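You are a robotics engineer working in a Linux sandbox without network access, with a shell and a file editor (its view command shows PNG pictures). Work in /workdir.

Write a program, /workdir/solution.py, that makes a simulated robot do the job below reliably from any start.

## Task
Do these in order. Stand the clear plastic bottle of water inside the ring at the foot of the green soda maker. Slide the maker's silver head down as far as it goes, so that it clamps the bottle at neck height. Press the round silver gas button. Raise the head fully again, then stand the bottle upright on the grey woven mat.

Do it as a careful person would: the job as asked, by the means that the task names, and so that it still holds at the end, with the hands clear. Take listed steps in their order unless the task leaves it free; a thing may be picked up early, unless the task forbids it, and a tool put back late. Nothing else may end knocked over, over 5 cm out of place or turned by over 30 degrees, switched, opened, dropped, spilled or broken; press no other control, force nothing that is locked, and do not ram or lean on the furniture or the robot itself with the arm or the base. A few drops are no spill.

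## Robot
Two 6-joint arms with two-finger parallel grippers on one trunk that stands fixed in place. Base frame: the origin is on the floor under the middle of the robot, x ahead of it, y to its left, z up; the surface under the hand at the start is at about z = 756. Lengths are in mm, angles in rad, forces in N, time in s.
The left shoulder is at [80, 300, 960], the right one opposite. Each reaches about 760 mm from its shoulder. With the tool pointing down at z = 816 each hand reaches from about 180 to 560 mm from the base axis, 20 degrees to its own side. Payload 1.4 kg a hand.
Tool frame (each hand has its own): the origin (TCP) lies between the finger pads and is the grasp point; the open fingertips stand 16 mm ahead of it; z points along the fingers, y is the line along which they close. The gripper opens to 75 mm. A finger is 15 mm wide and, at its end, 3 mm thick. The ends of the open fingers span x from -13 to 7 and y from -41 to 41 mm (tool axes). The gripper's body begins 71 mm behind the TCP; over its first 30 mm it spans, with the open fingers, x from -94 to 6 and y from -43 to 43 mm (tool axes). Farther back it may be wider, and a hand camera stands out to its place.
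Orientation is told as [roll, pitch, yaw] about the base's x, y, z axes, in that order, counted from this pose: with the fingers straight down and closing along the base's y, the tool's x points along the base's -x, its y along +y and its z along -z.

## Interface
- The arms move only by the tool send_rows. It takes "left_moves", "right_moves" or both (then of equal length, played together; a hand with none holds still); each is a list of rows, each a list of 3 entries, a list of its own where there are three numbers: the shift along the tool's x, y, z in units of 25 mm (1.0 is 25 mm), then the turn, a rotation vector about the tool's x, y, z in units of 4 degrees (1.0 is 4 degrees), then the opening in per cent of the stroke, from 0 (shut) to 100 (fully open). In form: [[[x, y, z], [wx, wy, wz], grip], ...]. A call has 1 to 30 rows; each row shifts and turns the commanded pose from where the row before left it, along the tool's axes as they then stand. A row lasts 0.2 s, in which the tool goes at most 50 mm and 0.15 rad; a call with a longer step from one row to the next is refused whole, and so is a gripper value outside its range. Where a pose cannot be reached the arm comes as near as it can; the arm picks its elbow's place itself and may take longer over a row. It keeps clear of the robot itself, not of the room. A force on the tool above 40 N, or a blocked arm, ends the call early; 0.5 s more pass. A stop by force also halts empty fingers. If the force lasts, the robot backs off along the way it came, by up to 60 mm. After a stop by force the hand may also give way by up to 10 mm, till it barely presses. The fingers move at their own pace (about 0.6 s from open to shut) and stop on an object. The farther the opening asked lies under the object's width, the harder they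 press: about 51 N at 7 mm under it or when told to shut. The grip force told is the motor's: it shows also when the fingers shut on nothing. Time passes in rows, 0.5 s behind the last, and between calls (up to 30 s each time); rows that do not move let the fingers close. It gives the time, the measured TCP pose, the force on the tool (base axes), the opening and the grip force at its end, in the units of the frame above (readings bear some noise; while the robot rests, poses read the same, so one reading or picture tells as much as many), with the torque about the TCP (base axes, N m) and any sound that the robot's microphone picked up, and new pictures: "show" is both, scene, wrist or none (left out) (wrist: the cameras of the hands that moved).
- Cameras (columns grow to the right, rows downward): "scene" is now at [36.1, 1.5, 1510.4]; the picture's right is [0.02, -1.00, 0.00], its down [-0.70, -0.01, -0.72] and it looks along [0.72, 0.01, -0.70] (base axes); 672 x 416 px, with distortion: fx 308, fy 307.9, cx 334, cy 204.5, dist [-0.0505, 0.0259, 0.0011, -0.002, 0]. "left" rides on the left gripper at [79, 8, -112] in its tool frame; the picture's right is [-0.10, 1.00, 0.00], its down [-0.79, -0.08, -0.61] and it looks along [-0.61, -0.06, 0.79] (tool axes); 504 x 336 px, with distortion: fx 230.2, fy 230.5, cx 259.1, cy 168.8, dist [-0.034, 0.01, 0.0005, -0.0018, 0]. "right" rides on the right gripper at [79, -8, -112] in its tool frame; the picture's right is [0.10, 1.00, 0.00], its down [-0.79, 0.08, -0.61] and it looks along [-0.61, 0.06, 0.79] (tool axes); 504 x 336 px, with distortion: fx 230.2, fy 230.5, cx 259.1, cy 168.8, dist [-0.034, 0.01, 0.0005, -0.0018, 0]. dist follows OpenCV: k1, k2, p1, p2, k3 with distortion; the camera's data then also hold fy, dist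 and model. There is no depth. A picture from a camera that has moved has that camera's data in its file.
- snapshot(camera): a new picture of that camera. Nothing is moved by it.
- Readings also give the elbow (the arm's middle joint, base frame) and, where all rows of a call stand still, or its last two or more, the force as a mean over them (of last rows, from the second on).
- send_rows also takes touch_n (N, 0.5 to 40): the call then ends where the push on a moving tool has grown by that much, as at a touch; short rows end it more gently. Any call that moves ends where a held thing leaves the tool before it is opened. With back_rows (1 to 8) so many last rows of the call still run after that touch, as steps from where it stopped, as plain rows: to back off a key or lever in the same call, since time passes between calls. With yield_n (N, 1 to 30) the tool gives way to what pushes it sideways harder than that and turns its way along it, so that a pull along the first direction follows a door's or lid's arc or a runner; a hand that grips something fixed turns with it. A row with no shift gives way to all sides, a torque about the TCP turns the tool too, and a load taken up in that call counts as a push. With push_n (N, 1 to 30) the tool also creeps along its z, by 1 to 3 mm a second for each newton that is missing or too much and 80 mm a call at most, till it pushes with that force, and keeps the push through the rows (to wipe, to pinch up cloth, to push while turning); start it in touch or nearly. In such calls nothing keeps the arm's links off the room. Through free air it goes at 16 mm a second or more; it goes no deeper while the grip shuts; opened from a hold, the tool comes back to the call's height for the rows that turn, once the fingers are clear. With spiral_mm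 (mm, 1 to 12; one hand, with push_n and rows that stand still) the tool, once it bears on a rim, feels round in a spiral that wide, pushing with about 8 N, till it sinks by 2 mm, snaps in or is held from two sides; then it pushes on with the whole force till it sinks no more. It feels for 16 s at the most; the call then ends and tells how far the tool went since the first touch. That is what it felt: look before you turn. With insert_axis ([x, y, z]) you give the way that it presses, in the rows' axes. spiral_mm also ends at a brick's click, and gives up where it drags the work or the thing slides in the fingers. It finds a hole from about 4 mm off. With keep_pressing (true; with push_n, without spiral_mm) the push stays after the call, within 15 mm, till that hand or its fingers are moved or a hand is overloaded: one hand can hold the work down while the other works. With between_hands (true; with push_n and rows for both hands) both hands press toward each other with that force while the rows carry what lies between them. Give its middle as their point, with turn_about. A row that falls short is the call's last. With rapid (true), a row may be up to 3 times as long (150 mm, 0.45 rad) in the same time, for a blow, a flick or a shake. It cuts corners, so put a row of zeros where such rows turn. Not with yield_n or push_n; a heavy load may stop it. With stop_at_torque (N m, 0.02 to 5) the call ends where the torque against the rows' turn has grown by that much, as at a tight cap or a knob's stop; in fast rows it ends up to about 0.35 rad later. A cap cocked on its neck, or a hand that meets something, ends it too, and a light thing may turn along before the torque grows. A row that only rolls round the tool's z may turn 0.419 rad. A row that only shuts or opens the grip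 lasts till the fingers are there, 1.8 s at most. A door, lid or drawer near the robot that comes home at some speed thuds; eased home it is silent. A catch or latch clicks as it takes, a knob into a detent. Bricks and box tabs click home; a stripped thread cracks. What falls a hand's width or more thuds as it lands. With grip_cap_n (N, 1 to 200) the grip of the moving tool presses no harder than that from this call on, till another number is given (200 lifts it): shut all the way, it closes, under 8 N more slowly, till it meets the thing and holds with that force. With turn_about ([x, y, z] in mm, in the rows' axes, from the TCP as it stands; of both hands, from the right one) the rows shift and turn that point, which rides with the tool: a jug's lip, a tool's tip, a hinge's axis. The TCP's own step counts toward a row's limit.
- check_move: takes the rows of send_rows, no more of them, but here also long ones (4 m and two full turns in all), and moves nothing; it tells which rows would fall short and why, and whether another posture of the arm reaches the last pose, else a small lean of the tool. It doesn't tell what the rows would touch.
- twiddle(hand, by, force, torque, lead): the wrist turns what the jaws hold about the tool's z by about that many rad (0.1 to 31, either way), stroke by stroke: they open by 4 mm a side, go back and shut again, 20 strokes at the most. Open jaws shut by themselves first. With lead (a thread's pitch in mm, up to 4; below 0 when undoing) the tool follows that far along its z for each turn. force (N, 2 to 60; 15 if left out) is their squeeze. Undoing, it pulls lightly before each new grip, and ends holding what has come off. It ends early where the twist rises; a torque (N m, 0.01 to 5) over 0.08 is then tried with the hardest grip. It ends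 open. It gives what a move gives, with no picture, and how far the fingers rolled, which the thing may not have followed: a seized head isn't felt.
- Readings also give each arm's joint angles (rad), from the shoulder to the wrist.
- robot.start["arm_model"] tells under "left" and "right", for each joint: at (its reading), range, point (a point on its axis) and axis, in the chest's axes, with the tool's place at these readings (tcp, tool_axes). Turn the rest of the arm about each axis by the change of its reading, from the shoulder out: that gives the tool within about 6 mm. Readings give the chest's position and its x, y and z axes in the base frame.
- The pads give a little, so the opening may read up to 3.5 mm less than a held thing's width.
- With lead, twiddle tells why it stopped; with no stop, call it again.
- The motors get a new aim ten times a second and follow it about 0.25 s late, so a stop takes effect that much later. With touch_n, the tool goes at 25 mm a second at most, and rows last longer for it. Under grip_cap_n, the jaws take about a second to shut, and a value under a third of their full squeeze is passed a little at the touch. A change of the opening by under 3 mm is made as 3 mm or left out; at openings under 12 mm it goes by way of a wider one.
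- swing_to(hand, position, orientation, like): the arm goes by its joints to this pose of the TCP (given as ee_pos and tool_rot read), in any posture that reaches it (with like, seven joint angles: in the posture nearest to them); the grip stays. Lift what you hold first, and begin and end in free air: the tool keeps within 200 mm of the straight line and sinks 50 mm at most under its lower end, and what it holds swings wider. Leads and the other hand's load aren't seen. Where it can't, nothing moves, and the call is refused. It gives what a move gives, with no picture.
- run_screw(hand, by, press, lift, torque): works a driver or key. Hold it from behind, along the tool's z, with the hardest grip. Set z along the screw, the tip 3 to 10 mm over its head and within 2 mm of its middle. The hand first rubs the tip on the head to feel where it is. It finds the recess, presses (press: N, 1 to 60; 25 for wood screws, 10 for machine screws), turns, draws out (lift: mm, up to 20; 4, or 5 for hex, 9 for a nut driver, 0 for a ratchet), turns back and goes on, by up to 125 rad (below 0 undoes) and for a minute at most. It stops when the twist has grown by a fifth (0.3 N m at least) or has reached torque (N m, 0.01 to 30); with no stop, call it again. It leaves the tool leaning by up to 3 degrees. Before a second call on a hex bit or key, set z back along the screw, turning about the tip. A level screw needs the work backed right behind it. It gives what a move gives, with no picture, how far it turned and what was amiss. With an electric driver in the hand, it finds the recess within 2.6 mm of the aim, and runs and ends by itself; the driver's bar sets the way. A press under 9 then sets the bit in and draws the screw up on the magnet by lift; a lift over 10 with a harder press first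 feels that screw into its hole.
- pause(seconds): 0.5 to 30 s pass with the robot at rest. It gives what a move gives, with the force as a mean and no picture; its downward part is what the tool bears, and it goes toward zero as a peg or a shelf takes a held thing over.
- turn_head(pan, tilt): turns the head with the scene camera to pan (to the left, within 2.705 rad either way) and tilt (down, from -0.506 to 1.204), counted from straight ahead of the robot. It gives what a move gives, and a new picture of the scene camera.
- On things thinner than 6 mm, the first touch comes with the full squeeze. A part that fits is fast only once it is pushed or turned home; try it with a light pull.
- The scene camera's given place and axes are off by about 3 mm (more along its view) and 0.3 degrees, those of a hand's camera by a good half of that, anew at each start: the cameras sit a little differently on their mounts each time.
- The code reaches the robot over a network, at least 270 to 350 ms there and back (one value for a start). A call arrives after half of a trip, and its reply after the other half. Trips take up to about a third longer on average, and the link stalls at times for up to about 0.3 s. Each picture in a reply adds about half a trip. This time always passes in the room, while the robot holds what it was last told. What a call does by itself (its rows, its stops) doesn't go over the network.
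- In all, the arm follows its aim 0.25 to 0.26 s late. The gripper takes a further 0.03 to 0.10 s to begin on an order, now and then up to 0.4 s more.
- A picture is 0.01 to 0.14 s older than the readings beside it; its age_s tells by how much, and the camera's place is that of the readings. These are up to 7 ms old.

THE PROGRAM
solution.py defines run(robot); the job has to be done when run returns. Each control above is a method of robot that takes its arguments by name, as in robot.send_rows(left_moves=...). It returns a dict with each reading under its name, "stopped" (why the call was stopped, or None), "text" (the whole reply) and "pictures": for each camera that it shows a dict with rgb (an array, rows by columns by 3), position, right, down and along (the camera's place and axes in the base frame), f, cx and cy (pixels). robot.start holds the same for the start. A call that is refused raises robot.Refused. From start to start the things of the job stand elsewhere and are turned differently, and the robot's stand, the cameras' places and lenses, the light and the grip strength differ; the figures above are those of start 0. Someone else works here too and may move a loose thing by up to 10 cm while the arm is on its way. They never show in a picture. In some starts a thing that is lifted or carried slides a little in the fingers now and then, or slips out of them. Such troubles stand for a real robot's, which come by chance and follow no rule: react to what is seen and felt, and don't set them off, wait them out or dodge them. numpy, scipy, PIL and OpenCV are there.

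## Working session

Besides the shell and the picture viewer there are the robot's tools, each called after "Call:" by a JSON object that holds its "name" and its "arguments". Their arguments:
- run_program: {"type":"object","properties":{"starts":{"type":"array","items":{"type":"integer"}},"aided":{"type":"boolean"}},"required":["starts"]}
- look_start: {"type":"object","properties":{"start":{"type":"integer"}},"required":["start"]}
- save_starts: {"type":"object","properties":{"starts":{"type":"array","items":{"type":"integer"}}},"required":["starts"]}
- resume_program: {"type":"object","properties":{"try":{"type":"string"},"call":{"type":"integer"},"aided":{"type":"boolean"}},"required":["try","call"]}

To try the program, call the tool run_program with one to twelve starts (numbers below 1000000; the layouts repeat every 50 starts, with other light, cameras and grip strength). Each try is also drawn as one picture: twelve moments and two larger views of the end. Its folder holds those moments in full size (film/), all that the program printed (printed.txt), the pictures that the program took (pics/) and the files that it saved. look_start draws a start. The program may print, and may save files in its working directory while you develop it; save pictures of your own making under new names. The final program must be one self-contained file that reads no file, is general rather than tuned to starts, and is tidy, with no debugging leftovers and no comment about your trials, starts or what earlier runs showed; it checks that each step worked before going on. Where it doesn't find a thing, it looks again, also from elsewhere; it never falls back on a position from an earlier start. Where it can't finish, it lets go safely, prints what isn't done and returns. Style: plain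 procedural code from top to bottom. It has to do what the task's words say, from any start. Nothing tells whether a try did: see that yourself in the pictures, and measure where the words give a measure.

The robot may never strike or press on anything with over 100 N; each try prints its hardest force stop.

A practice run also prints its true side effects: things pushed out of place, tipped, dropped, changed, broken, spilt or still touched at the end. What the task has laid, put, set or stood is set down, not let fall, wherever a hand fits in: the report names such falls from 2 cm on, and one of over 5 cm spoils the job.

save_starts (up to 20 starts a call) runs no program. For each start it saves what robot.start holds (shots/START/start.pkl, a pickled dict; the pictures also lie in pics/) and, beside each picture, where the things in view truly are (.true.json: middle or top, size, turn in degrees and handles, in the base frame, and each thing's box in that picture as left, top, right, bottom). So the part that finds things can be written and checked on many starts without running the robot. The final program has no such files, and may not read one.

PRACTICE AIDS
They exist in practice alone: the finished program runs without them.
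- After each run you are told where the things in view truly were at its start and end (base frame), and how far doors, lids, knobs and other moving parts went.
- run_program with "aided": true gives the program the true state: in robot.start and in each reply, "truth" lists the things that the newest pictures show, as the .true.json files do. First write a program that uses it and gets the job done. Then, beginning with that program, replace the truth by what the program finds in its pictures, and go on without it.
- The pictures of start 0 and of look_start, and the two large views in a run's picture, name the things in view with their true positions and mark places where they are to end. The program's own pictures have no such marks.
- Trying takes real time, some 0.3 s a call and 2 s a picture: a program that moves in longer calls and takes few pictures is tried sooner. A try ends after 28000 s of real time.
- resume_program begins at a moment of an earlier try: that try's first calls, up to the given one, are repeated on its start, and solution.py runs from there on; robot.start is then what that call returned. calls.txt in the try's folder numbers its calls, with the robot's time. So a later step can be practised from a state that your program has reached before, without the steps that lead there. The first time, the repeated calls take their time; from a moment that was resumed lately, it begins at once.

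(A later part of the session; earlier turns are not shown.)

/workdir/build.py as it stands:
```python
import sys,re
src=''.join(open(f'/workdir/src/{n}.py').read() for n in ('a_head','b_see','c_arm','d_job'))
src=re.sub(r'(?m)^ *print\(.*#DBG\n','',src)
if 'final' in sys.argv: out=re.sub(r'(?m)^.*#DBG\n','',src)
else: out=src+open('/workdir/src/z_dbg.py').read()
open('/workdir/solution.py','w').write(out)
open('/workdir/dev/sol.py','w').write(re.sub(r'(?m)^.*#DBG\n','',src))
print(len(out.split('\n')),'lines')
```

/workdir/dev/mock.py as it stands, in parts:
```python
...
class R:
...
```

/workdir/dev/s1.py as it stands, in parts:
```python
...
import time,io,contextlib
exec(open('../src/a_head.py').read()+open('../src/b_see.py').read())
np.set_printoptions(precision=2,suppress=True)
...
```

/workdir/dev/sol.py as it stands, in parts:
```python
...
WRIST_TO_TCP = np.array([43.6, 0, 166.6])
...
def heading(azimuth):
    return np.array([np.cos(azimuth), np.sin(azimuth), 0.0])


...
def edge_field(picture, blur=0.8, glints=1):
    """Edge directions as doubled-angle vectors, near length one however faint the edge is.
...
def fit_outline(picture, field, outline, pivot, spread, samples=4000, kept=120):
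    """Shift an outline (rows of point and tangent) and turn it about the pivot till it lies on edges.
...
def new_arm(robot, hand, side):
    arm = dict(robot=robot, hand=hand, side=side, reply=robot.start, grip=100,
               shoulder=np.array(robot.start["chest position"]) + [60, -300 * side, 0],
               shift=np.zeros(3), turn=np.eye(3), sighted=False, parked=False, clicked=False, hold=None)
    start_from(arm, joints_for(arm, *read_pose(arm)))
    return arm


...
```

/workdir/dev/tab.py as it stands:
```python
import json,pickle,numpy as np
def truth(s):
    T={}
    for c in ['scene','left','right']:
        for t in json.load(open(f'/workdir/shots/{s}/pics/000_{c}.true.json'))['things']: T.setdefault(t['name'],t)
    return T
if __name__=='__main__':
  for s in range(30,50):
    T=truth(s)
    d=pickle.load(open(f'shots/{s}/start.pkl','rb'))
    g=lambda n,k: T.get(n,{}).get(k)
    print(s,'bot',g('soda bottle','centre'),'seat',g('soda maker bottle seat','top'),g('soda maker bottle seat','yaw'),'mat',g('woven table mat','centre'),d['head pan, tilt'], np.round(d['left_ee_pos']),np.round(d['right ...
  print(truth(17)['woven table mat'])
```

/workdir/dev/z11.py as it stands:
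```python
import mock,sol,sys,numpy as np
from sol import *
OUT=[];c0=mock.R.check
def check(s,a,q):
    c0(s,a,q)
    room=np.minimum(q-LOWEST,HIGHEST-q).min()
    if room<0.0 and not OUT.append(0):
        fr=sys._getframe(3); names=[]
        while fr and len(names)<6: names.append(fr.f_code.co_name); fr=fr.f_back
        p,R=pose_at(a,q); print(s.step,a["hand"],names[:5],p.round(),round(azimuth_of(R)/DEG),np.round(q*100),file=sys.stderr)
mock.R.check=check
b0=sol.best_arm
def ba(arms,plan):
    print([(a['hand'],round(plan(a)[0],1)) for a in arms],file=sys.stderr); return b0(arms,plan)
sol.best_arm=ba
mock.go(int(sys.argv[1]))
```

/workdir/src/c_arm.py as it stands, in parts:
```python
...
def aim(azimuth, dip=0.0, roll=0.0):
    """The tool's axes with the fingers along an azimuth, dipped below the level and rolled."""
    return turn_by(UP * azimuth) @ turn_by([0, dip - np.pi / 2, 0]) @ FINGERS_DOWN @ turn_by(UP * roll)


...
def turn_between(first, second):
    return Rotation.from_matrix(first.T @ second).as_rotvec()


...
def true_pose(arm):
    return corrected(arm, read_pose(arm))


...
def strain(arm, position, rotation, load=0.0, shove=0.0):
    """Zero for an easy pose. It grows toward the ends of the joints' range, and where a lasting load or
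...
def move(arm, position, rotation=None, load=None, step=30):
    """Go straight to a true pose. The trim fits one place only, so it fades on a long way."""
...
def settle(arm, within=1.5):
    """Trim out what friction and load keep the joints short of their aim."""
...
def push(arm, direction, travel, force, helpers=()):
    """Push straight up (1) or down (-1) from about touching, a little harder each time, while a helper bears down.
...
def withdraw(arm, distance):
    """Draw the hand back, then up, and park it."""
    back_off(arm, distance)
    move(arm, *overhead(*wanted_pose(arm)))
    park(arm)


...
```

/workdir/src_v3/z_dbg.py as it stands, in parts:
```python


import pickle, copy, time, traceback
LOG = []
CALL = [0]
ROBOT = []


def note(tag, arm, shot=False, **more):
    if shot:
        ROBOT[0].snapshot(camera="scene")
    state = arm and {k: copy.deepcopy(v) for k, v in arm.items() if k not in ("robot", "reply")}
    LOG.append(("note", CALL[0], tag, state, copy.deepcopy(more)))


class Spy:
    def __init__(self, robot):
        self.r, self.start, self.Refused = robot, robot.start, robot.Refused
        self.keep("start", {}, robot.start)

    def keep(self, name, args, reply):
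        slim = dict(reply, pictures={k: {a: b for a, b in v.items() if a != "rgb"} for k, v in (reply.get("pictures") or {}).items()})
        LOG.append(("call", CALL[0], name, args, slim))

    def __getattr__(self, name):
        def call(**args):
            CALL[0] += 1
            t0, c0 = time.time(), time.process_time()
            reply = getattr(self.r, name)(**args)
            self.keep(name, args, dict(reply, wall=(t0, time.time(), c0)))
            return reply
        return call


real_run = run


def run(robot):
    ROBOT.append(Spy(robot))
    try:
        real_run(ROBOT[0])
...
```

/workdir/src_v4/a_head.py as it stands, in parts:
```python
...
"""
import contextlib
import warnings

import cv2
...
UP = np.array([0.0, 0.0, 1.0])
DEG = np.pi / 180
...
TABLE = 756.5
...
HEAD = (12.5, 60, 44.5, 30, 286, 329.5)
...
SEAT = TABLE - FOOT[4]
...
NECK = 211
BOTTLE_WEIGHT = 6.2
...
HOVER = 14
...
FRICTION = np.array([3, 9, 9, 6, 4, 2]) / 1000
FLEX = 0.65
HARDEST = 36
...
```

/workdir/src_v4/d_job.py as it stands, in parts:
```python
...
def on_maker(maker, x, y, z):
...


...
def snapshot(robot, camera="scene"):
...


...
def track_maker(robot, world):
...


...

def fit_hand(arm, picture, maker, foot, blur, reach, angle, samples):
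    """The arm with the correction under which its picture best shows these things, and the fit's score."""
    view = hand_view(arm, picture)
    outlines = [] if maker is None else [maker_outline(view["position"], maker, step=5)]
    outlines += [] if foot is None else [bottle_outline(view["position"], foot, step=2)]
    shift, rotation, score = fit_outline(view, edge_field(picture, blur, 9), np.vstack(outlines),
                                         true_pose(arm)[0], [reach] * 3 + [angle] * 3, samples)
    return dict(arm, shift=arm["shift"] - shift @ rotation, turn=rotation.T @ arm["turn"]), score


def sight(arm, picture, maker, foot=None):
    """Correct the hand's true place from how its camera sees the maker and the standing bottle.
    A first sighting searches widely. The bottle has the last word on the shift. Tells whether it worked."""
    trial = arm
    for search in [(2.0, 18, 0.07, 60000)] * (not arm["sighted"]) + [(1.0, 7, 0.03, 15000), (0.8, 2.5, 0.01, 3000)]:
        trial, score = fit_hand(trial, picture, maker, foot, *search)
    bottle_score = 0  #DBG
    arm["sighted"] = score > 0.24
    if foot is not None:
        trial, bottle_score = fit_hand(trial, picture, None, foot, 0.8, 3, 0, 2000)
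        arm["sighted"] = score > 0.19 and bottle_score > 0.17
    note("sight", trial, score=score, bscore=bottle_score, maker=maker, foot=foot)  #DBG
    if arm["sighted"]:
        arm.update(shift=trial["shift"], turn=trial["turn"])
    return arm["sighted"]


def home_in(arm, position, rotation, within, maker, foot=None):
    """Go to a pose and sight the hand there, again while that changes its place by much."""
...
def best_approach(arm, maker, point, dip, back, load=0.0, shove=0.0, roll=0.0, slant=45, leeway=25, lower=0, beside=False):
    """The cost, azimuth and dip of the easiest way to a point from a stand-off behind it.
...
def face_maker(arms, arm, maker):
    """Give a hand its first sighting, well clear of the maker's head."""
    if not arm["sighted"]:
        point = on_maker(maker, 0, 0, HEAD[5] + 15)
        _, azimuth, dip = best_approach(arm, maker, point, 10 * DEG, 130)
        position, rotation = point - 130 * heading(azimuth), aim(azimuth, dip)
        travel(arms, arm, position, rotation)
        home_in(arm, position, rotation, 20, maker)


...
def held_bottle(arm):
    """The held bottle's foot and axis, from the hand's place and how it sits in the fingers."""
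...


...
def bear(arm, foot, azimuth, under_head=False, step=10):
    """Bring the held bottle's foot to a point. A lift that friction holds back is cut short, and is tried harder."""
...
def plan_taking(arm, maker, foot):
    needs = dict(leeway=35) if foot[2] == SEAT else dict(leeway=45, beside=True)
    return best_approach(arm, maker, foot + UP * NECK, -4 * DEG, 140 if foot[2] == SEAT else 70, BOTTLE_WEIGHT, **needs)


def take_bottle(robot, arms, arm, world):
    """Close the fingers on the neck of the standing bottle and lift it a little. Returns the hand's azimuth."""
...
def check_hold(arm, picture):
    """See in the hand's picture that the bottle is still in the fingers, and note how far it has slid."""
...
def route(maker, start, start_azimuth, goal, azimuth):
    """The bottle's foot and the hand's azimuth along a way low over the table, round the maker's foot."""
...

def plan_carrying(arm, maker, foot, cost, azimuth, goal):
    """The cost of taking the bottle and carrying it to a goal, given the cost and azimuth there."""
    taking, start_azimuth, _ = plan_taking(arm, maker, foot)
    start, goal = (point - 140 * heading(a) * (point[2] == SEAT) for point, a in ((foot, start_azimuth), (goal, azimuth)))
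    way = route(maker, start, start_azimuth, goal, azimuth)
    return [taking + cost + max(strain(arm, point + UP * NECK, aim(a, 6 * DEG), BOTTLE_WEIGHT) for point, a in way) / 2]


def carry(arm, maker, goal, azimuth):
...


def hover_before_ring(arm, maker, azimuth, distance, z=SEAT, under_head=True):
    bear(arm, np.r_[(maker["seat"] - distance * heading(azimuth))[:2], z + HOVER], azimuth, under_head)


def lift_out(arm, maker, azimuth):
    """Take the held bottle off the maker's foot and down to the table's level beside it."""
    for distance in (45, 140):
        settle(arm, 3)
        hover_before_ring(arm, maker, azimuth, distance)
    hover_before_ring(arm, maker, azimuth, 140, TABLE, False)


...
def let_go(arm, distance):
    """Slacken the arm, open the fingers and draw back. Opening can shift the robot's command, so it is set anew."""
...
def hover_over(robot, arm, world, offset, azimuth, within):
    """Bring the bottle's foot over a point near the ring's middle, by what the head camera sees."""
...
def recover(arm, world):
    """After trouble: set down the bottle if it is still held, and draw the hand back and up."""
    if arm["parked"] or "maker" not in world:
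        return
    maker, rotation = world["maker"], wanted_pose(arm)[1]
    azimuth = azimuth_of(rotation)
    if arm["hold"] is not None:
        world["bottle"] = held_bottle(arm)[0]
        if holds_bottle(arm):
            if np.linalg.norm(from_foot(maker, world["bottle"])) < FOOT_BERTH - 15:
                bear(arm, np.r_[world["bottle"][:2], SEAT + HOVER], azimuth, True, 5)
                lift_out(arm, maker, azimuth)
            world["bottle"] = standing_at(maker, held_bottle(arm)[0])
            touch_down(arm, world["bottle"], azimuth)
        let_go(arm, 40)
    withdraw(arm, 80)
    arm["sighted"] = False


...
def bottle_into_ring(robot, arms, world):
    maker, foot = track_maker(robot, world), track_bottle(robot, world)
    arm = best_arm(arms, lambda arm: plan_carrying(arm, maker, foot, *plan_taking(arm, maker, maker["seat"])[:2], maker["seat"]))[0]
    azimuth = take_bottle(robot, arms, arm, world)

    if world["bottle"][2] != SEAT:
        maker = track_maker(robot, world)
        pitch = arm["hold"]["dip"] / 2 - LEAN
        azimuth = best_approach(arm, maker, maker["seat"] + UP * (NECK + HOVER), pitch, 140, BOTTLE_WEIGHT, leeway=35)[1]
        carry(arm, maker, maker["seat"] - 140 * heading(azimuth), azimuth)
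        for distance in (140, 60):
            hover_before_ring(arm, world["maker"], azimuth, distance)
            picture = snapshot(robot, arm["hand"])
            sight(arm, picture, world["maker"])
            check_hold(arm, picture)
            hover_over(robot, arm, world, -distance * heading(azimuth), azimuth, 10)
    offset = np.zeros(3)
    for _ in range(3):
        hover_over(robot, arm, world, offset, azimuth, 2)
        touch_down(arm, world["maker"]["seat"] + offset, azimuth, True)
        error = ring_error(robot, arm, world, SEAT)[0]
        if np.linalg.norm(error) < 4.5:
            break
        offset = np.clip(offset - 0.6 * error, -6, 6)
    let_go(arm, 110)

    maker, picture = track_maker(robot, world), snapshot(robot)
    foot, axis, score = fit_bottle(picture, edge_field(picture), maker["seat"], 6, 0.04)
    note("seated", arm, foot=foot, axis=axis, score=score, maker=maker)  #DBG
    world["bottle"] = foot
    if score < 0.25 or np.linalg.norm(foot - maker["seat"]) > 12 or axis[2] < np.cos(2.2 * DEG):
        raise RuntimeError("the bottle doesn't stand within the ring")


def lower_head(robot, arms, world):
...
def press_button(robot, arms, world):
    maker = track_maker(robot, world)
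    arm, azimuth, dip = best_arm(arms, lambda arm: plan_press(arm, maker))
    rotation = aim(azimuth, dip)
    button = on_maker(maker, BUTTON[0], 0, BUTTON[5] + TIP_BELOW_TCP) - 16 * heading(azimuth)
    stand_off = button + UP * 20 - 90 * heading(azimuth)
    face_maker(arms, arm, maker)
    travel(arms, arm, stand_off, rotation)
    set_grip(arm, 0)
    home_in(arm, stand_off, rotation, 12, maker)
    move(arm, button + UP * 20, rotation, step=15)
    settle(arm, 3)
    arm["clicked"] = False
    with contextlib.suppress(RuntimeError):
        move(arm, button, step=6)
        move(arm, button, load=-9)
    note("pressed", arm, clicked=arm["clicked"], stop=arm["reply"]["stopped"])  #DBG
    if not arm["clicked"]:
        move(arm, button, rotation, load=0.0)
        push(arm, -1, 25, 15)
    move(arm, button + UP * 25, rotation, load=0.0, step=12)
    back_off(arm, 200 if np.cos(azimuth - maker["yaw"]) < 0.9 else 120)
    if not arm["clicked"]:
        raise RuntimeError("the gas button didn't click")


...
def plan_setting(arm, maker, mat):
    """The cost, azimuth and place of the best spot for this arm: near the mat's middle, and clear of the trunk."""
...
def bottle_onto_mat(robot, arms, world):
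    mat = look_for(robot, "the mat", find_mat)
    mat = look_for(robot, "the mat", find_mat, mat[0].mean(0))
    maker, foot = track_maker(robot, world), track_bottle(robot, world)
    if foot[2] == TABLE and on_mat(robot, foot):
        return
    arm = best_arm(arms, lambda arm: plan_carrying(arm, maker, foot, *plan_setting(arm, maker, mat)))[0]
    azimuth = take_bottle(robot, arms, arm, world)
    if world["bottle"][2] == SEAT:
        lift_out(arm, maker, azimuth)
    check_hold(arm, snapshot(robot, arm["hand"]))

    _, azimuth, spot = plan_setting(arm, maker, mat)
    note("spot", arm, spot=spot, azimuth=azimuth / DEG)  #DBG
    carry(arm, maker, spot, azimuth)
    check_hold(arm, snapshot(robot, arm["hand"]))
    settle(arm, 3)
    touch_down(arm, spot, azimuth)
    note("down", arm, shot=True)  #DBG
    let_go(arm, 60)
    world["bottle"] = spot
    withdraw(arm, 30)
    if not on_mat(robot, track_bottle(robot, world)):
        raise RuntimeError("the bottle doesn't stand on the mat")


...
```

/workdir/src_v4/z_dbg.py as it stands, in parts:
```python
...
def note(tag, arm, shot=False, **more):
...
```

```bash
cd /workdir && python - <<'E'
def rep(p,pairs):
    s=open(p).read()
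    for a,b in pairs:
        assert s.count(a)==1,(p,a[:60],s.count(a))
        s=s.replace(a,b)
    open(p,'w').write(s)
rep('src/a_head.py',[("FLEX = 0.65","FLEX = 0.4")])
rep('src/d_job.py',[
('''def fit_hand(arm, picture, maker, foot, blur, reach, angle, samples):''','''def fit_hand(arm, picture, field, maker, foot, reach, angle, samples):'''),
('''    shift, rotation, score = fit_outline(view, edge_field(picture, blur, 9), np.vstack(outlines),
                                         true_pose(arm)[0], [reach] * 3 + [angle] * 3, samples)
''','''    shift, rotation, score = fit_outline(view, field, np.vstack(outlines), true_pose(arm)[0], [reach] * 3 + [angle] * 3, samples)
'''),
('''    for search in [(2.0, 18, 0.07, 60000)] * (not arm["sighted"]) + [(1.0, 7, 0.03, 15000), (0.8, 2.5, 0.01, 3000)]:
        trial, score = fit_hand(trial, picture, maker, foot, *search)
''','''    for blur, *search in [(2.0, 18, 0.07, 60000)] * (not arm["sighted"]) + [(1.0, 7, 0.03, 15000), (0.8, 2.5, 0.01, 3000)]:
        trial, score = fit_hand(trial, picture, edge_field(picture, blur, 9), maker, foot, *search)
'''),
('''        trial, bottle_score = fit_hand(trial, picture, None, foot, 0.8, 3, 0, 2000)
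        arm["sighted"] = score > 0.19 and bottle_score > 0.17
''','''        trial, bottle_score = fit_hand(trial, picture, edge_field(picture, 1.3, 5), None, foot, 3, 0, 2000)
        arm["sighted"] = score > 0.19 and bottle_score > 0.21
    if np.linalg.norm(trial["shift"]) > 45 or np.linalg.norm(turn_between(np.eye(3), trial["turn"])) > 12 * DEG:
        arm["sighted"] = False
'''),
('''        point = on_maker(maker, 0, 0, HEAD[5] + 15)
''','''        point = on_maker(maker, 0, 0, HEAD[5] + 15 - maker["drop"])
'''),
('''    needs = dict(leeway=35) if foot[2] == SEAT else dict(leeway=45, beside=True)
    return best_approach(arm, maker, foot + UP * NECK, -4 * DEG, 140 if foot[2] == SEAT else 70, BOTTLE_WEIGHT, **needs)
''','''    needs = dict(back=110, leeway=35) if foot[2] == SEAT else dict(back=70, leeway=45, beside=True)
    return best_approach(arm, maker, foot + UP * NECK, -4 * DEG, load=BOTTLE_WEIGHT, **needs)
'''),
('''def plan_carrying(arm, maker, foot, cost, azimuth, goal):
    """The cost of taking the bottle and carrying it to a goal, given the cost and azimuth there."""
    taking, start_azimuth, _ = plan_taking(arm, maker, foot)
    start, goal = (point - 140 * heading(a) * (point[2] == SEAT) for point, a in ((foot, start_azimuth), (goal, azimuth)))
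    way = route(maker, start, start_azimuth, goal, azimuth)
    return [taking + cost + max(strain(arm, point + UP * NECK, aim(a, 6 * DEG), BOTTLE_WEIGHT) for point, a in way) / 2]
''','''def gates(arm, maker, foot, azimuth):
    """The places where a route to or from this one may end, each with its cost.
    The ring's lie beside the maker's foot: right behind the hand, unless that cramps the arm."""
    if foot[2] != SEAT:
        return [(0, foot)]
    ways = [(abs(off) / 40, 140 * heading(azimuth + off * DEG)) for off in (0, -40, 40, -80, 80)]
    return [(cost + strain(arm, foot - way + UP * NECK, aim(azimuth), BOTTLE_WEIGHT) / 2, foot - way)
            for cost, way in ways if way @ heading(maker["yaw"]) > -53]


def plan_route(arm, maker, start, start_azimuth, goal, azimuth):
    """The cost of the easiest route between two places, and its first and last gate."""
    best = np.inf, start, goal
    for (leaving, first), (entering, last) in itertools.product(gates(arm, maker, start, start_azimuth), gates(arm, maker, goal, azimuth)):
        if leaving + entering < best[0]:
            way = route(maker, first, start_azimuth, last, azimuth)
            cost = leaving + entering + max(strain(arm, point + UP * NECK, aim(a, 6 * DEG), BOTTLE_WEIGHT) for point, a in way) / 2
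            best = min(best, (cost, first, last), key=lambda option: option[0])
    return best


def plan_carrying(arm, maker, foot, cost, azimuth, goal):
    """The cost of taking the bottle and carrying it to a goal, given the cost and azimuth there."""
    taking, start_azimuth, _ = plan_taking(arm, maker, foot)
    return [taking + cost + plan_route(arm, maker, foot, start_azimuth, goal, azimuth)[0]]
'''),
('''def hover_before_ring(arm, maker, azimuth, distance, z=SEAT, under_head=True):
    bear(arm, np.r_[(maker["seat"] - distance * heading(azimuth))[:2], z + HOVER], azimuth, under_head)


def lift_out(arm, maker, azimuth):
    """Take the held bottle off the maker's foot and down to the table's level beside it."""
    for distance in (45, 140):
        settle(arm, 3)
        hover_before_ring(arm, maker, azimuth, distance)
    hover_before_ring(arm, maker, azimuth, 140, TABLE, False)
''','''def lift_out(arm, maker, gate, azimuth):
    """Take the held bottle off the maker's foot and down to the table's level at a gate."""
    for share in (0.32, 1):
        settle(arm, 3)
        bear(arm, maker["seat"] + share * (gate - maker["seat"]) + UP * HOVER, azimuth, True)
    bear(arm, np.r_[gate[:2], TABLE + HOVER], azimuth)
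'''),
('''                lift_out(arm, maker, azimuth)
            world["bottle"] = standing_at''','''                lift_out(arm, maker, min(gates(arm, maker, maker["seat"], azimuth), key=lambda gate: gate[0])[1], azimuth)
            world["bottle"] = standing_at'''),
('''    withdraw(arm, 80)
    arm["sighted"] = False
''','''    withdraw(arm, 80)
    arm.update(shift=np.zeros(3), turn=np.eye(3), sighted=False)
'''),
('''        azimuth = best_approach(arm, maker, maker["seat"] + UP * (NECK + HOVER), pitch, 140, BOTTLE_WEIGHT, leeway=35)[1]
        carry(arm, maker, maker["seat"] - 140 * heading(azimuth), azimuth)
        for distance in (140, 60):
            hover_before_ring(arm, world["maker"], azimuth, distance)
            picture = snapshot(robot, arm["hand"])
            sight(arm, picture, world["maker"])
            check_hold(arm, picture)
            hover_over(robot, arm, world, -distance * heading(azimuth), azimuth, 10)
''','''        taken, azimuth = azimuth, best_approach(arm, maker, maker["seat"] + UP * (NECK + HOVER), pitch, 40, BOTTLE_WEIGHT, leeway=35)[1]
        gate = plan_route(arm, maker, foot, taken, maker["seat"], azimuth)[2]
        note("gate", arm, gate=gate, azimuth=azimuth / DEG)  #DBG
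        carry(arm, maker, gate, azimuth)
        bear(arm, gate + UP * HOVER, azimuth, True)
        check_hold(arm, snapshot(robot, arm["hand"]))
        hover_over(robot, arm, world, gate - maker["seat"], azimuth, 10)
'''),
('''        offset = np.clip(offset - 0.6 * error, -6, 6)
    let_go(arm, 110)

    maker, picture = track_maker(robot, world), snapshot(robot)
''','''        offset = np.clip(offset - 0.6 * error, -6, 6)
        hanging = held_bottle(arm)[0][2] - SEAT - 5
        if hanging > 3:
            arm["hold"]["foot"] = arm["hold"]["foot"] - UP * hanging @ true_pose(arm)[1]
    let_go(arm, 110)

    maker, picture = track_maker(robot, world), snapshot(robot)
'''),
('''        raise RuntimeError("the bottle doesn't stand within the ring")
''','''        raise RuntimeError("the bottle doesn't stand within the ring")
    sight(arm, snapshot(robot, arm["hand"]), maker)
'''),
('''    home_in(arm, stand_off, rotation, 12, maker)
    move(arm, button + UP * 20, rotation, step=15)
''','''    move(arm, stand_off, rotation)
    move(arm, button + UP * 20, rotation, step=15)
'''),
('''        move(arm, button, load=-9)
    note("pressed", arm, clicked=arm["clicked"], stop=arm["reply"]["stopped"])  #DBG
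    if not arm["clicked"]:
        move(arm, button, rotation, load=0.0)
        push(arm, -1, 25, 15)
''','''        move(arm, button, load=-6)
    note("pressed", arm, clicked=arm["clicked"], stop=arm["reply"]["stopped"])  #DBG
    push(arm, -1, 25, 15)
'''),
('''    azimuth = take_bottle(robot, arms, arm, world)
    if world["bottle"][2] == SEAT:
        lift_out(arm, maker, azimuth)
    check_hold(arm, snapshot(robot, arm["hand"]))

    _, azimuth, spot = plan_setting(arm, maker, mat)
''','''    _, azimuth, spot = plan_setting(arm, maker, mat)
    taken = take_bottle(robot, arms, arm, world)
    if foot[2] == SEAT:
        lift_out(arm, maker, plan_route(arm, maker, foot, taken, spot, azimuth)[1], taken)
    check_hold(arm, snapshot(robot, arm["hand"]))
'''),
])
rep('src/a_head.py',[("import contextlib\n","import contextlib\nimport itertools\n")])
E
python build.py && cd dev && python z11.py 17; python mock.py 0 1 2 3
```

```text
1210 lines
17 [412. 313.] 116c 39p 225s R5.2 L0.0/-15/12 L0.0/0/12 L1.8/-15/3 H0/-46/-1 L8.1 in113 bottl:head=3 bottl:q=-61 bottl:-dip=-2 
0 [512. -70.] 129c 40p 257s R1.2 R0.0/60/12 R0.0/45/12 R2.8/65/-3 H1/-55/35 L1.8 in153 raise:col=17 
1 [ 512. -120.] 129c 40p 256s R1.0 R0.0/60/12 R0.0/45/12 R1.9/60/-3 H1/-55/35 L2.9 in162 
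2 [512. -70.] 129c 40p 255s R1.8 R0.0/60/12 R0.0/45/12 R2.8/65/-3 H1/-55/35 L1.8 in153 raise:col=17 
3 [562. -20.] 129c 40p 255s R1.4 R0.0/60/12 R1.6/35/6 R4.9/60/-5 H1/-55/35 L1.3 in160 press:-lag=-73 [('right', np.float64(5.2)), ('left', np.float64(7.8))]
[('right', np.float64(24.7)), ('left', np.float64(0.0))]
[('right', np.float64(62.9)), ('left', np.float64(0.0))]
[('right', np.float64(63.9)), ('left', np.float64(1.8))]
[('right', np.float64(39.7)), ('left', np.float64(8.1))]
bottle_onto_mat left ['follow', 'move', 'bear', 'lift_out', 'bottle_onto_mat'] [ 336.  436. 1004.] -25 [ 103.    6.  275. -165. -146.  -41.]
bottle_onto_mat left ['follow', 'move', 'bear', 'lift_out', 'bottle_onto_mat'] [ 332.  443. 1004.] -25 [ 106.   14.  272. -184. -149.  -54.]
bottle_onto_mat left ['follow', 'move', 'bear', 'lift_out', 'bottle_onto_mat'] [ 328.  451. 1004.] -25 [ 109.   26.  267. -214. -151.  -78.]
```

```bash
cd /workdir/dev && cat > z21.py <<'E'
import mock,sol,sys,numpy as np
from sol import *
np.set_printoptions(precision=2,suppress=True,linewidth=220)
r=mock.R(17); m=r.m; a=new_arm(r,'left',-1)
c,az1,spot=plan_setting(a,m,r.mat); print(c,az1/DEG,spot, r.C)
for rel in range(-80,-5,5):
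    az=m['yaw']+rel*DEG
    out=[]
    for b in (-110,-100,-85,-70,-55):
        g=m['seat']-140*heading(m['yaw']+b*DEG)
        way=route(m,g,az,spot,az1)
        out.append('%5.1f/%5.1f/%5.1f'%(strain(a,g+UP*(NECK+HOVER),aim(az,6*DEG),BOTTLE_WEIGHT),max(strain(a,p+UP*NECK,aim(z,6*DEG),BOTTLE_WEIGHT) for p,z in way),min(np.linalg.norm((p+UP*NECK-aim(z,6*DEG)@WRIST_TO_TCP-a['shoulder'])[:2]) for p,z in way)))
    print(rel,*out)
E
python z21.py
```

```text
3.9568922642881703 19.72013693104356 [260.  536.  759.5] [[ 229.  267.]
 [ 453.  511.]
 [ 116.  825.]
 [-109.  581.]]
-80  16.6/ 15.6/187.9  12.8/ 16.4/187.9  58.6/ 20.6/187.9  69.1/ 41.6/183.2  12.6/ 16.6/154.1
-75   5.3/  3.0/187.9  13.3/  8.7/187.9  16.7/ 15.8/187.9  16.3/ 16.6/174.3  13.5/ 12.6/141.0
-70   0.9/  0.1/187.9   2.3/  1.6/187.9   4.6/  3.1/186.2   6.8/  3.6/161.5   2.2/  2.2/127.8
-65   0.0/  0.0/187.9   0.0/  0.0/187.9   0.7/  0.1/180.3   1.0/  0.6/148.7   0.0/  1.0/114.9
-60   0.0/  0.0/187.9   0.0/  0.0/187.6   0.0/  0.0/169.8   0.0/  0.7/136.1   0.1/  2.3/102.3
-55   0.0/  0.0/187.9   0.0/  0.0/184.2   0.0/  0.3/157.7   0.0/  2.1/123.9   0.7/  3.0/ 90.3
-50   0.0/  0.0/186.6   0.0/  0.0/177.5   0.0/  1.5/146.2   0.7/  2.9/112.3   1.3/  3.3/ 79.2
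-45   0.0/  0.0/182.6   0.0/  0.3/168.5   0.3/  2.4/135.5   1.2/  3.4/101.7   6.1/ 10.0/ 69.7
-40   0.0/  0.0/177.2   0.0/  1.2/159.3   0.9/  3.0/126.0   1.4/  4.6/ 92.4  19.4/ 28.4/ 62.5
-35   0.0/  0.4/171.1   0.0/  1.8/151.4   1.3/  3.4/117.8   1.5/  5.5/ 84.9  24.0/ 38.3/ 58.4
-30   0.2/  0.9/165.4   0.3/  2.3/145.0   1.5/  4.5/111.5   1.6/  5.9/ 79.8  19.0/ 38.7/ 58.3
-25   0.8/  1.6/160.7   1.1/  3.0/140.5   2.1/  6.1/107.3   1.6/  6.2/ 77.7   5.3/ 31.9/ 61.3
-20   1.0/  2.1/157.2   1.5/  3.5/138.0   2.2/  6.8/105.6   1.5/  6.7/ 78.7   1.1/ 23.7/ 64.9
-15   0.9/  2.4/154.4   1.2/  3.6/136.7   1.6/  6.6/106.4   1.4/  7.1/ 82.2   0.7/ 14.9/ 68.8
-10   0.4/  2.6/152.5   0.4/  3.7/136.1   1.3/  6.3/108.5   1.2/  7.2/ 85.9   0.1/  6.4/ 72.8
```

```bash
cd /workdir && cat > dev/ed.py <<'E'
def rep(p,pairs):
    p='/workdir/src/'+p+'.py'; s=open(p).read()
    for a,b in pairs:
        assert s.count(a)==1,(p,a[:60],s.count(a))
        s=s.replace(a,b)
    open(p,'w').write(s)
E
cd dev && python - <<'E'
from ed import rep
rep('d_job',[
('''def gates(arm, maker, foot, azimuth):
    """The places where a route to or from this one may end, each with its cost.
    The ring's lie beside the maker's foot: right behind the hand, unless that cramps the arm."""
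    if foot[2] != SEAT:
        return [(0, foot)]
    ways = [(abs(off) / 40, 140 * heading(azimuth + off * DEG)) for off in (0, -40, 40, -80, 80)]
    return [(cost + strain(arm, foot - way + UP * NECK, aim(azimuth), BOTTLE_WEIGHT) / 2, foot - way)
            for cost, way in ways if way @ heading(maker["yaw"]) > -53]
''','''def gates(maker, foot, azimuth):
    """Where a route to or from this place may end, each with a cost.
    The ring's gates lie beside the maker's foot, the best one right behind the hand."""
    if foot[2] != SEAT:
        return [(0, foot)]
    return [(abs(off) / 40, foot - 140 * heading(azimuth + off * DEG))
            for off in (0, -40, 40, -80, 80) if np.cos(azimuth + off * DEG - maker["yaw"]) > np.cos(112 * DEG)]
'''),
('itertools.product(gates(arm, maker, start, start_azimuth), gates(arm, maker, goal, azimuth))','itertools.product(gates(maker, start, start_azimuth), gates(maker, goal, azimuth))'),
('''    for share in (0.32, 1):
        settle(arm, 3)
        bear(arm, maker["seat"] + share * (gate - maker["seat"]) + UP * HOVER, azimuth, True)
''','''    for point, under_head in ((maker["seat"] + (gate - maker["seat"]) / 3, True), (gate, False)):
        settle(arm, 3)
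        bear(arm, point + UP * HOVER, azimuth, under_head)
'''),
('min(gates(arm, maker, maker["seat"], azimuth), key=lambda gate: gate[0])[1], azimuth)','plan_route(arm, maker, maker["seat"], azimuth, maker["seat"], azimuth)[1], azimuth)'),
('''        bear(arm, gate + UP * HOVER, azimuth, True)
        check_hold''','''        bear(arm, gate + UP * HOVER, azimuth)
        check_hold'''),
('''        bear(arm, world["maker"]["seat"] + offset + UP * HOVER, azimuth, True)
''','''        bear(arm, world["maker"]["seat"] + offset + UP * HOVER, azimuth, np.linalg.norm(offset) < 70)
'''),
])
E
cd .. && python build.py && cd dev && python z11.py 17; python mock.py
```

```text
1209 lines
17 [412. 313.] 116c 39p 224s R5.2 L0.0/-15/12 L0.0/0/12 L1.8/-15/3 H0/-46/-1 L7.6 in113 bottl:head=3 
0 [512. -70.] 129c 40p 256s R1.2 R0.0/60/12 R0.0/45/12 R2.8/65/-3 H1/-55/35 L1.8 in153 raise:col=17 
1 [ 512. -120.] 129c 40p 255s R1.0 R0.0/60/12 R0.0/45/12 R1.9/60/-3 H1/-55/35 L2.9 in162 
2 [512. -70.] 129c 40p 255s R1.8 R0.0/60/12 R0.0/45/12 R2.8/65/-3 H1/-55/35 L1.8 in153 raise:col=17 
3 [562. -20.] 129c 40p 255s R1.4 R0.0/60/12 R1.6/35/6 R4.9/60/-5 H1/-55/35 L1.3 in160 press:-lag=-73 
4 [ 512. -120.] 129c 40p 255s R1.0 R0.0/60/12 R0.0/45/12 R1.9/60/-3 H1/-55/35 L2.9 in162 
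5 [512. -70.] 129c 40p 256s R1.8 R0.0/60/12 R0.0/45/12 R2.8/65/-3 H1/-55/35 L1.8 in153 raise:col=17 
6 [512. -70.] 129c 40p 256s R1.4 R0.0/60/12 R0.0/45/12 R2.8/65/-3 H1/-55/35 L1.8 in153 surve:bot=1 raise:col=17 
7 [512. -70.] 129c 40p 257s R1.2 R0.0/60/12 R0.0/45/12 R2.8/65/-3 H1/-55/35 L1.8 in153 raise:col=17 
8 [512. -20.] 129c 40p 256s R2.2 R0.0/60/12 R0.0/45/12 R3.7/65/-3 H1/-55/35 L1.6 in162 raise:col=17 bottl:q=4 
9 [562. -70.] 129c 40p 256s R1.6 R0.0/60/12 R0.8/35/10 R4.1/60/-5 H1/-55/35 L2.3 in155 
10 [512. -20.] 129c 40p 255s R1.6 R0.0/60/12 R0.0/45/12 R3.7/65/-3 H1/-55/35 L1.5 in162 raise:col=17 bottl:q=4 
11 [ 562. -120.] 129c 40p 256s R0.8 R0.0/60/12 R0.4/35/12 R3.4/60/-5 H1/-55/35 L3.4 in160 
12 [562. -70.] 129c 40p 254s R1.2 R0.0/60/12 R0.8/35/10 R4.1/60/-5 H1/-55/35 L2.3 in155 
13 [512. -70.] 129c 40p 256s R1.9 R0.0/60/12 R0.0/45/12 R2.8/65/-3 H1/-55/35 L1.8 in153 surve:bot=0 raise:col=17 
14 [512. -20.] 129c 40p 254s R2.2 R0.0/60/12 R0.0/45/12 R3.7/65/-3 H1/-55/35 L1.6 in162 raise:col=17 bottl:q=4 
15 [562. -70.] 129c 40p 254s R1.4 R0.0/60/12 R0.8/35/10 R4.1/60/-5 H1/-55/35 L2.3 in155 
16 [562. -70.] 129c 40p 254s R1.4 R0.0/60/12 R0.8/35/10 R4.1/60/-5 H1/-55/35 L2.3 in155 
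17 [412. 313.] 116c 39p 224s R5.2 L0.0/-15/12 L0.0/0/12 L1.8/-15/3 H0/-46/-1 L7.6 in113 bottl:head=3 
18 [562. -70.] 129c 40p 255s R1.4 R0.0/60/12 R0.8/35/10 R4.0/60/-5 H1/-55/35 L2.3 in155 
19 [ 512. -120.] 129c 40p 257s R1.4 R0.0/60/12 R0.0/45/12 R1.9/60/-3 H1/-55/35 L2.9 in162 
20 [512. -70.] 129c 40p 256s R1.2 R0.0/60/12 R0.0/45/12 R2.8/65/-3 H1/-55/35 L1.8 in153 raise:col=17 
21 [512. -70.] 129c 40p 257s R2.5 R0.0/60/12 R0.0/45/12 R2.8/65/-3 H1/-55/35 L1.8 in153 surve:bot=0 raise:col=17 
22 [512. -70.] 129c 40p 257s R1.6 R0.0/60/12 R0.0/45/12 R2.8/65/-3 H1/-55/35 L1.8 in153 raise:col=17 
23 [562. -70.] 129c 40p 255s R1.4 R0.0/60/12 R0.8/35/10 R4.1/60/-5 H1/-55/35 L2.3 in155 
24 [512. -70.] 129c 40p 256s R1.2 R0.0/60/12 R0.0/45/12 R2.8/65/-3 H1/-55/35 L1.8 in153 raise:col=17 
25 [512. -70.] 129c 40p 256s R1.2 R0.0/60/12 R0.0/45/12 R2.8/65/-3 H1/-55/35 L1.8 in153 raise:col=17 
26 [512. -70.] 129c 40p 255s R1.8 R0.0/60/12 R0.0/45/12 R2.8/65/-3 H1/-55/35 L1.8 in153 raise:col=17 
27 [562. -70.] 129c 40p 254s R1.0 R0.0/60/12 R0.8/35/10 R4.1/60/-5 H1/-55/35 L2.3 in155 
28 [512. -20.] 129c 40p 256s R1.6 R0.0/60/12 R0.0/45/12 R3.7/65/-3 H1/-55/35 L1.6 in162 raise:col=17 bottl:q=4 
29 [ 562. -120.] 129c 40p 255s R1.4 R0.0/60/12 R0.4/35/12 R3.4/60/-5 H1/-55/35 L3.4 in160 
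30 [562. -70.] 129c 40p 254s R1.0 R0.0/60/12 R0.8/35/10 R4.0/60/-5 H1/-55/35 L2.3 in155 
31 [ 512. -120.] 129c 40p 255s R1.0 R0.0/60/12 R0.0/45/12 R1.9/60/-3 H1/-55/35 L2.9 in162 surve:bot=8 
32 [512. -70.] 129c 40p 255s R2.7 R0.0/60/12 R0.0/45/12 R2.8/65/-3 H1/-55/35 L1.8 in153 raise:col=17 
33 [512. -20.] 129c 40p 255s R2.0 R0.0/60/12 R0.0/45/12 R3.7/65/-3 H1/-55/35 L1.6 in162 raise:col=17 bottl:q=4 
34 [562. -70.] 129c 40p 256s R1.6 R0.0/60/12 R0.8/35/10 R4.1/60/-5 H1/-55/35 L2.3 in155 
35 [512. -70.] 129c 40p 256s R1.4 R0.0/60/12 R0.0/45/12 R2.8/65/-3 H1/-55/35 L1.8 in153 surve:bot=0 raise:col=17 
36 [ 512. -120.] 129c 40p 257s R1.8 R0.0/60/12 R0.0/45/12 R1.9/60/-3 H1/-55/35 L2.9 in162 
37 [512. -20.] 129c 40p 255s R1.2 R0.0/60/12 R0.0/45/12 R3.7/65/-3 H1/-55/35 L1.6 in162 raise:col=17 bottl:q=4 
38 [562. -70.] 129c 40p 255s R1.8 R0.0/60/12 R0.8/35/10 R4.1/60/-5 H1/-55/35 L2.3 in155 
39 [ 562. -120.] 129c 40p 255s R1.2 R0.0/60/12 R0.4/35/12 R3.4/60/-5 H1/-55/35 L3.4 in160 
40 [562. -20.] 129c 40p 255s R1.8 R0.0/60/12 R1.6/35/6 R4.9/60/-5 H1/-55/35 L1.3 in160 press:-lag=-73 
41 [ 512. -120.] 129c 40p 255s R1.2 R0.0/60/12 R0.0/45/12 R1.9/60/-3 H1/-55/35 L2.9 in162 
42 [512. -20.] 129c 40p 256s R2.9 R0.0/60/12 R0.0/45/12 R3.7/65/-3 H1/-55/35 L1.6 in162 raise:col=17 bottl:q=4 
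43 [512. -70.] 129c 40p 258s R2.2 R0.0/60/12 R0.0/45/12 R2.8/65/-3 H1/-55/35 L1.8 in153 surve:bot=0 raise:col=17 
44 [512. -70.] 129c 40p 256s R1.2 R0.0/60/12 R0.0/45/12 R2.8/65/-3 H1/-55/35 L1.8 in153 raise:col=17 
45 [ 512. -120.] 129c 40p 257s R2.6 R0.0/60/12 R0.0/45/12 R1.9/60/-3 H1/-55/35 L2.9 in162 surve:bot=2 
46 [512. -70.] 129c 40p 256s R1.2 R0.0/60/12 R0.0/45/12 R2.8/65/-3 H1/-55/35 L1.8 in153 raise:col=17 
47 [562. -70.] 129c 40p 254s R1.4 R0.0/60/12 R0.8/35/10 R4.0/60/-5 H1/-55/35 L2.3 in155 
48 [512. -70.] 129c 40p 258s R1.8 R0.0/60/12 R0.0/45/12 R2.8/65/-3 H1/-55/35 L1.8 in153 surve:bot=0 raise:col=17 
49 [ 512. -120.] 129c 40p 255s R1.0 R0.0/60/12 R0.0/45/12 R1.9/60/-3 H1/-55/35 L2.9 in162 [('right', np.float64(5.2)), ('left', np.float64(6.6))]
[('right', np.float64(24.7)), ('left', np.float64(0.0))]
[('right', np.float64(62.9)), ('left', np.float64(0.0))]
[('right', np.float64(63.9)), ('left', np.float64(1.8))]
[('right', np.float64(39.7)), ('left', np.float64(7.6))]
```

```bash
cd /workdir/dev && python - <<'E'
from ed import rep
rep('d_job',[
('''    """Lay shut fingertips on the maker's foot, between the ring and the column. Tells whether they reach there."""
    tip = on_maker(maker, 49, -41 * arm["side"], 3)
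    cost, azimuth, dip = best_approach(arm, maker, tip, 35 * DEG, 70, shove=-18, roll=np.pi / 2, slant=55, leeway=15, lower=10)
    note("plan", arm, cost=cost, rest=[azimuth / DEG, dip / DEG])  #DBG
    if cost > 8:
        return False
''','''    """Lay shut fingertips on the maker's foot, behind the ring or else before it. Tells whether they reach there."""
    for x, slant in ((49, 55), (-41, 35)):
        tip = on_maker(maker, x, -41 * arm["side"], 3)
        cost, azimuth, dip = best_approach(arm, maker, tip, 35 * DEG, 70, shove=-18, roll=np.pi / 2, slant=slant, leeway=15, lower=10)
        note("plan", arm, cost=cost, rest=[azimuth / DEG, dip / DEG])  #DBG
        if cost < 8:
            break
    else:
        return False
'''),
])
E
cd .. && python build.py && cd dev && python z11.py 17
```

```text
1212 lines
17 [412. 313.] 129c 40p 258s R5.2 L0.0/-15/12 L0.0/0/12 L1.8/-15/3 H1/80/35 L7.6 in113 bottl:head=3 [('right', np.float64(5.2)), ('left', np.float64(6.6))]
[('right', np.float64(24.7)), ('left', np.float64(0.0))]
[('right', np.float64(62.9)), ('left', np.float64(0.0))]
[('right', np.float64(63.9)), ('left', np.float64(1.8))]
[('right', np.float64(39.7)), ('left', np.float64(7.6))]
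```

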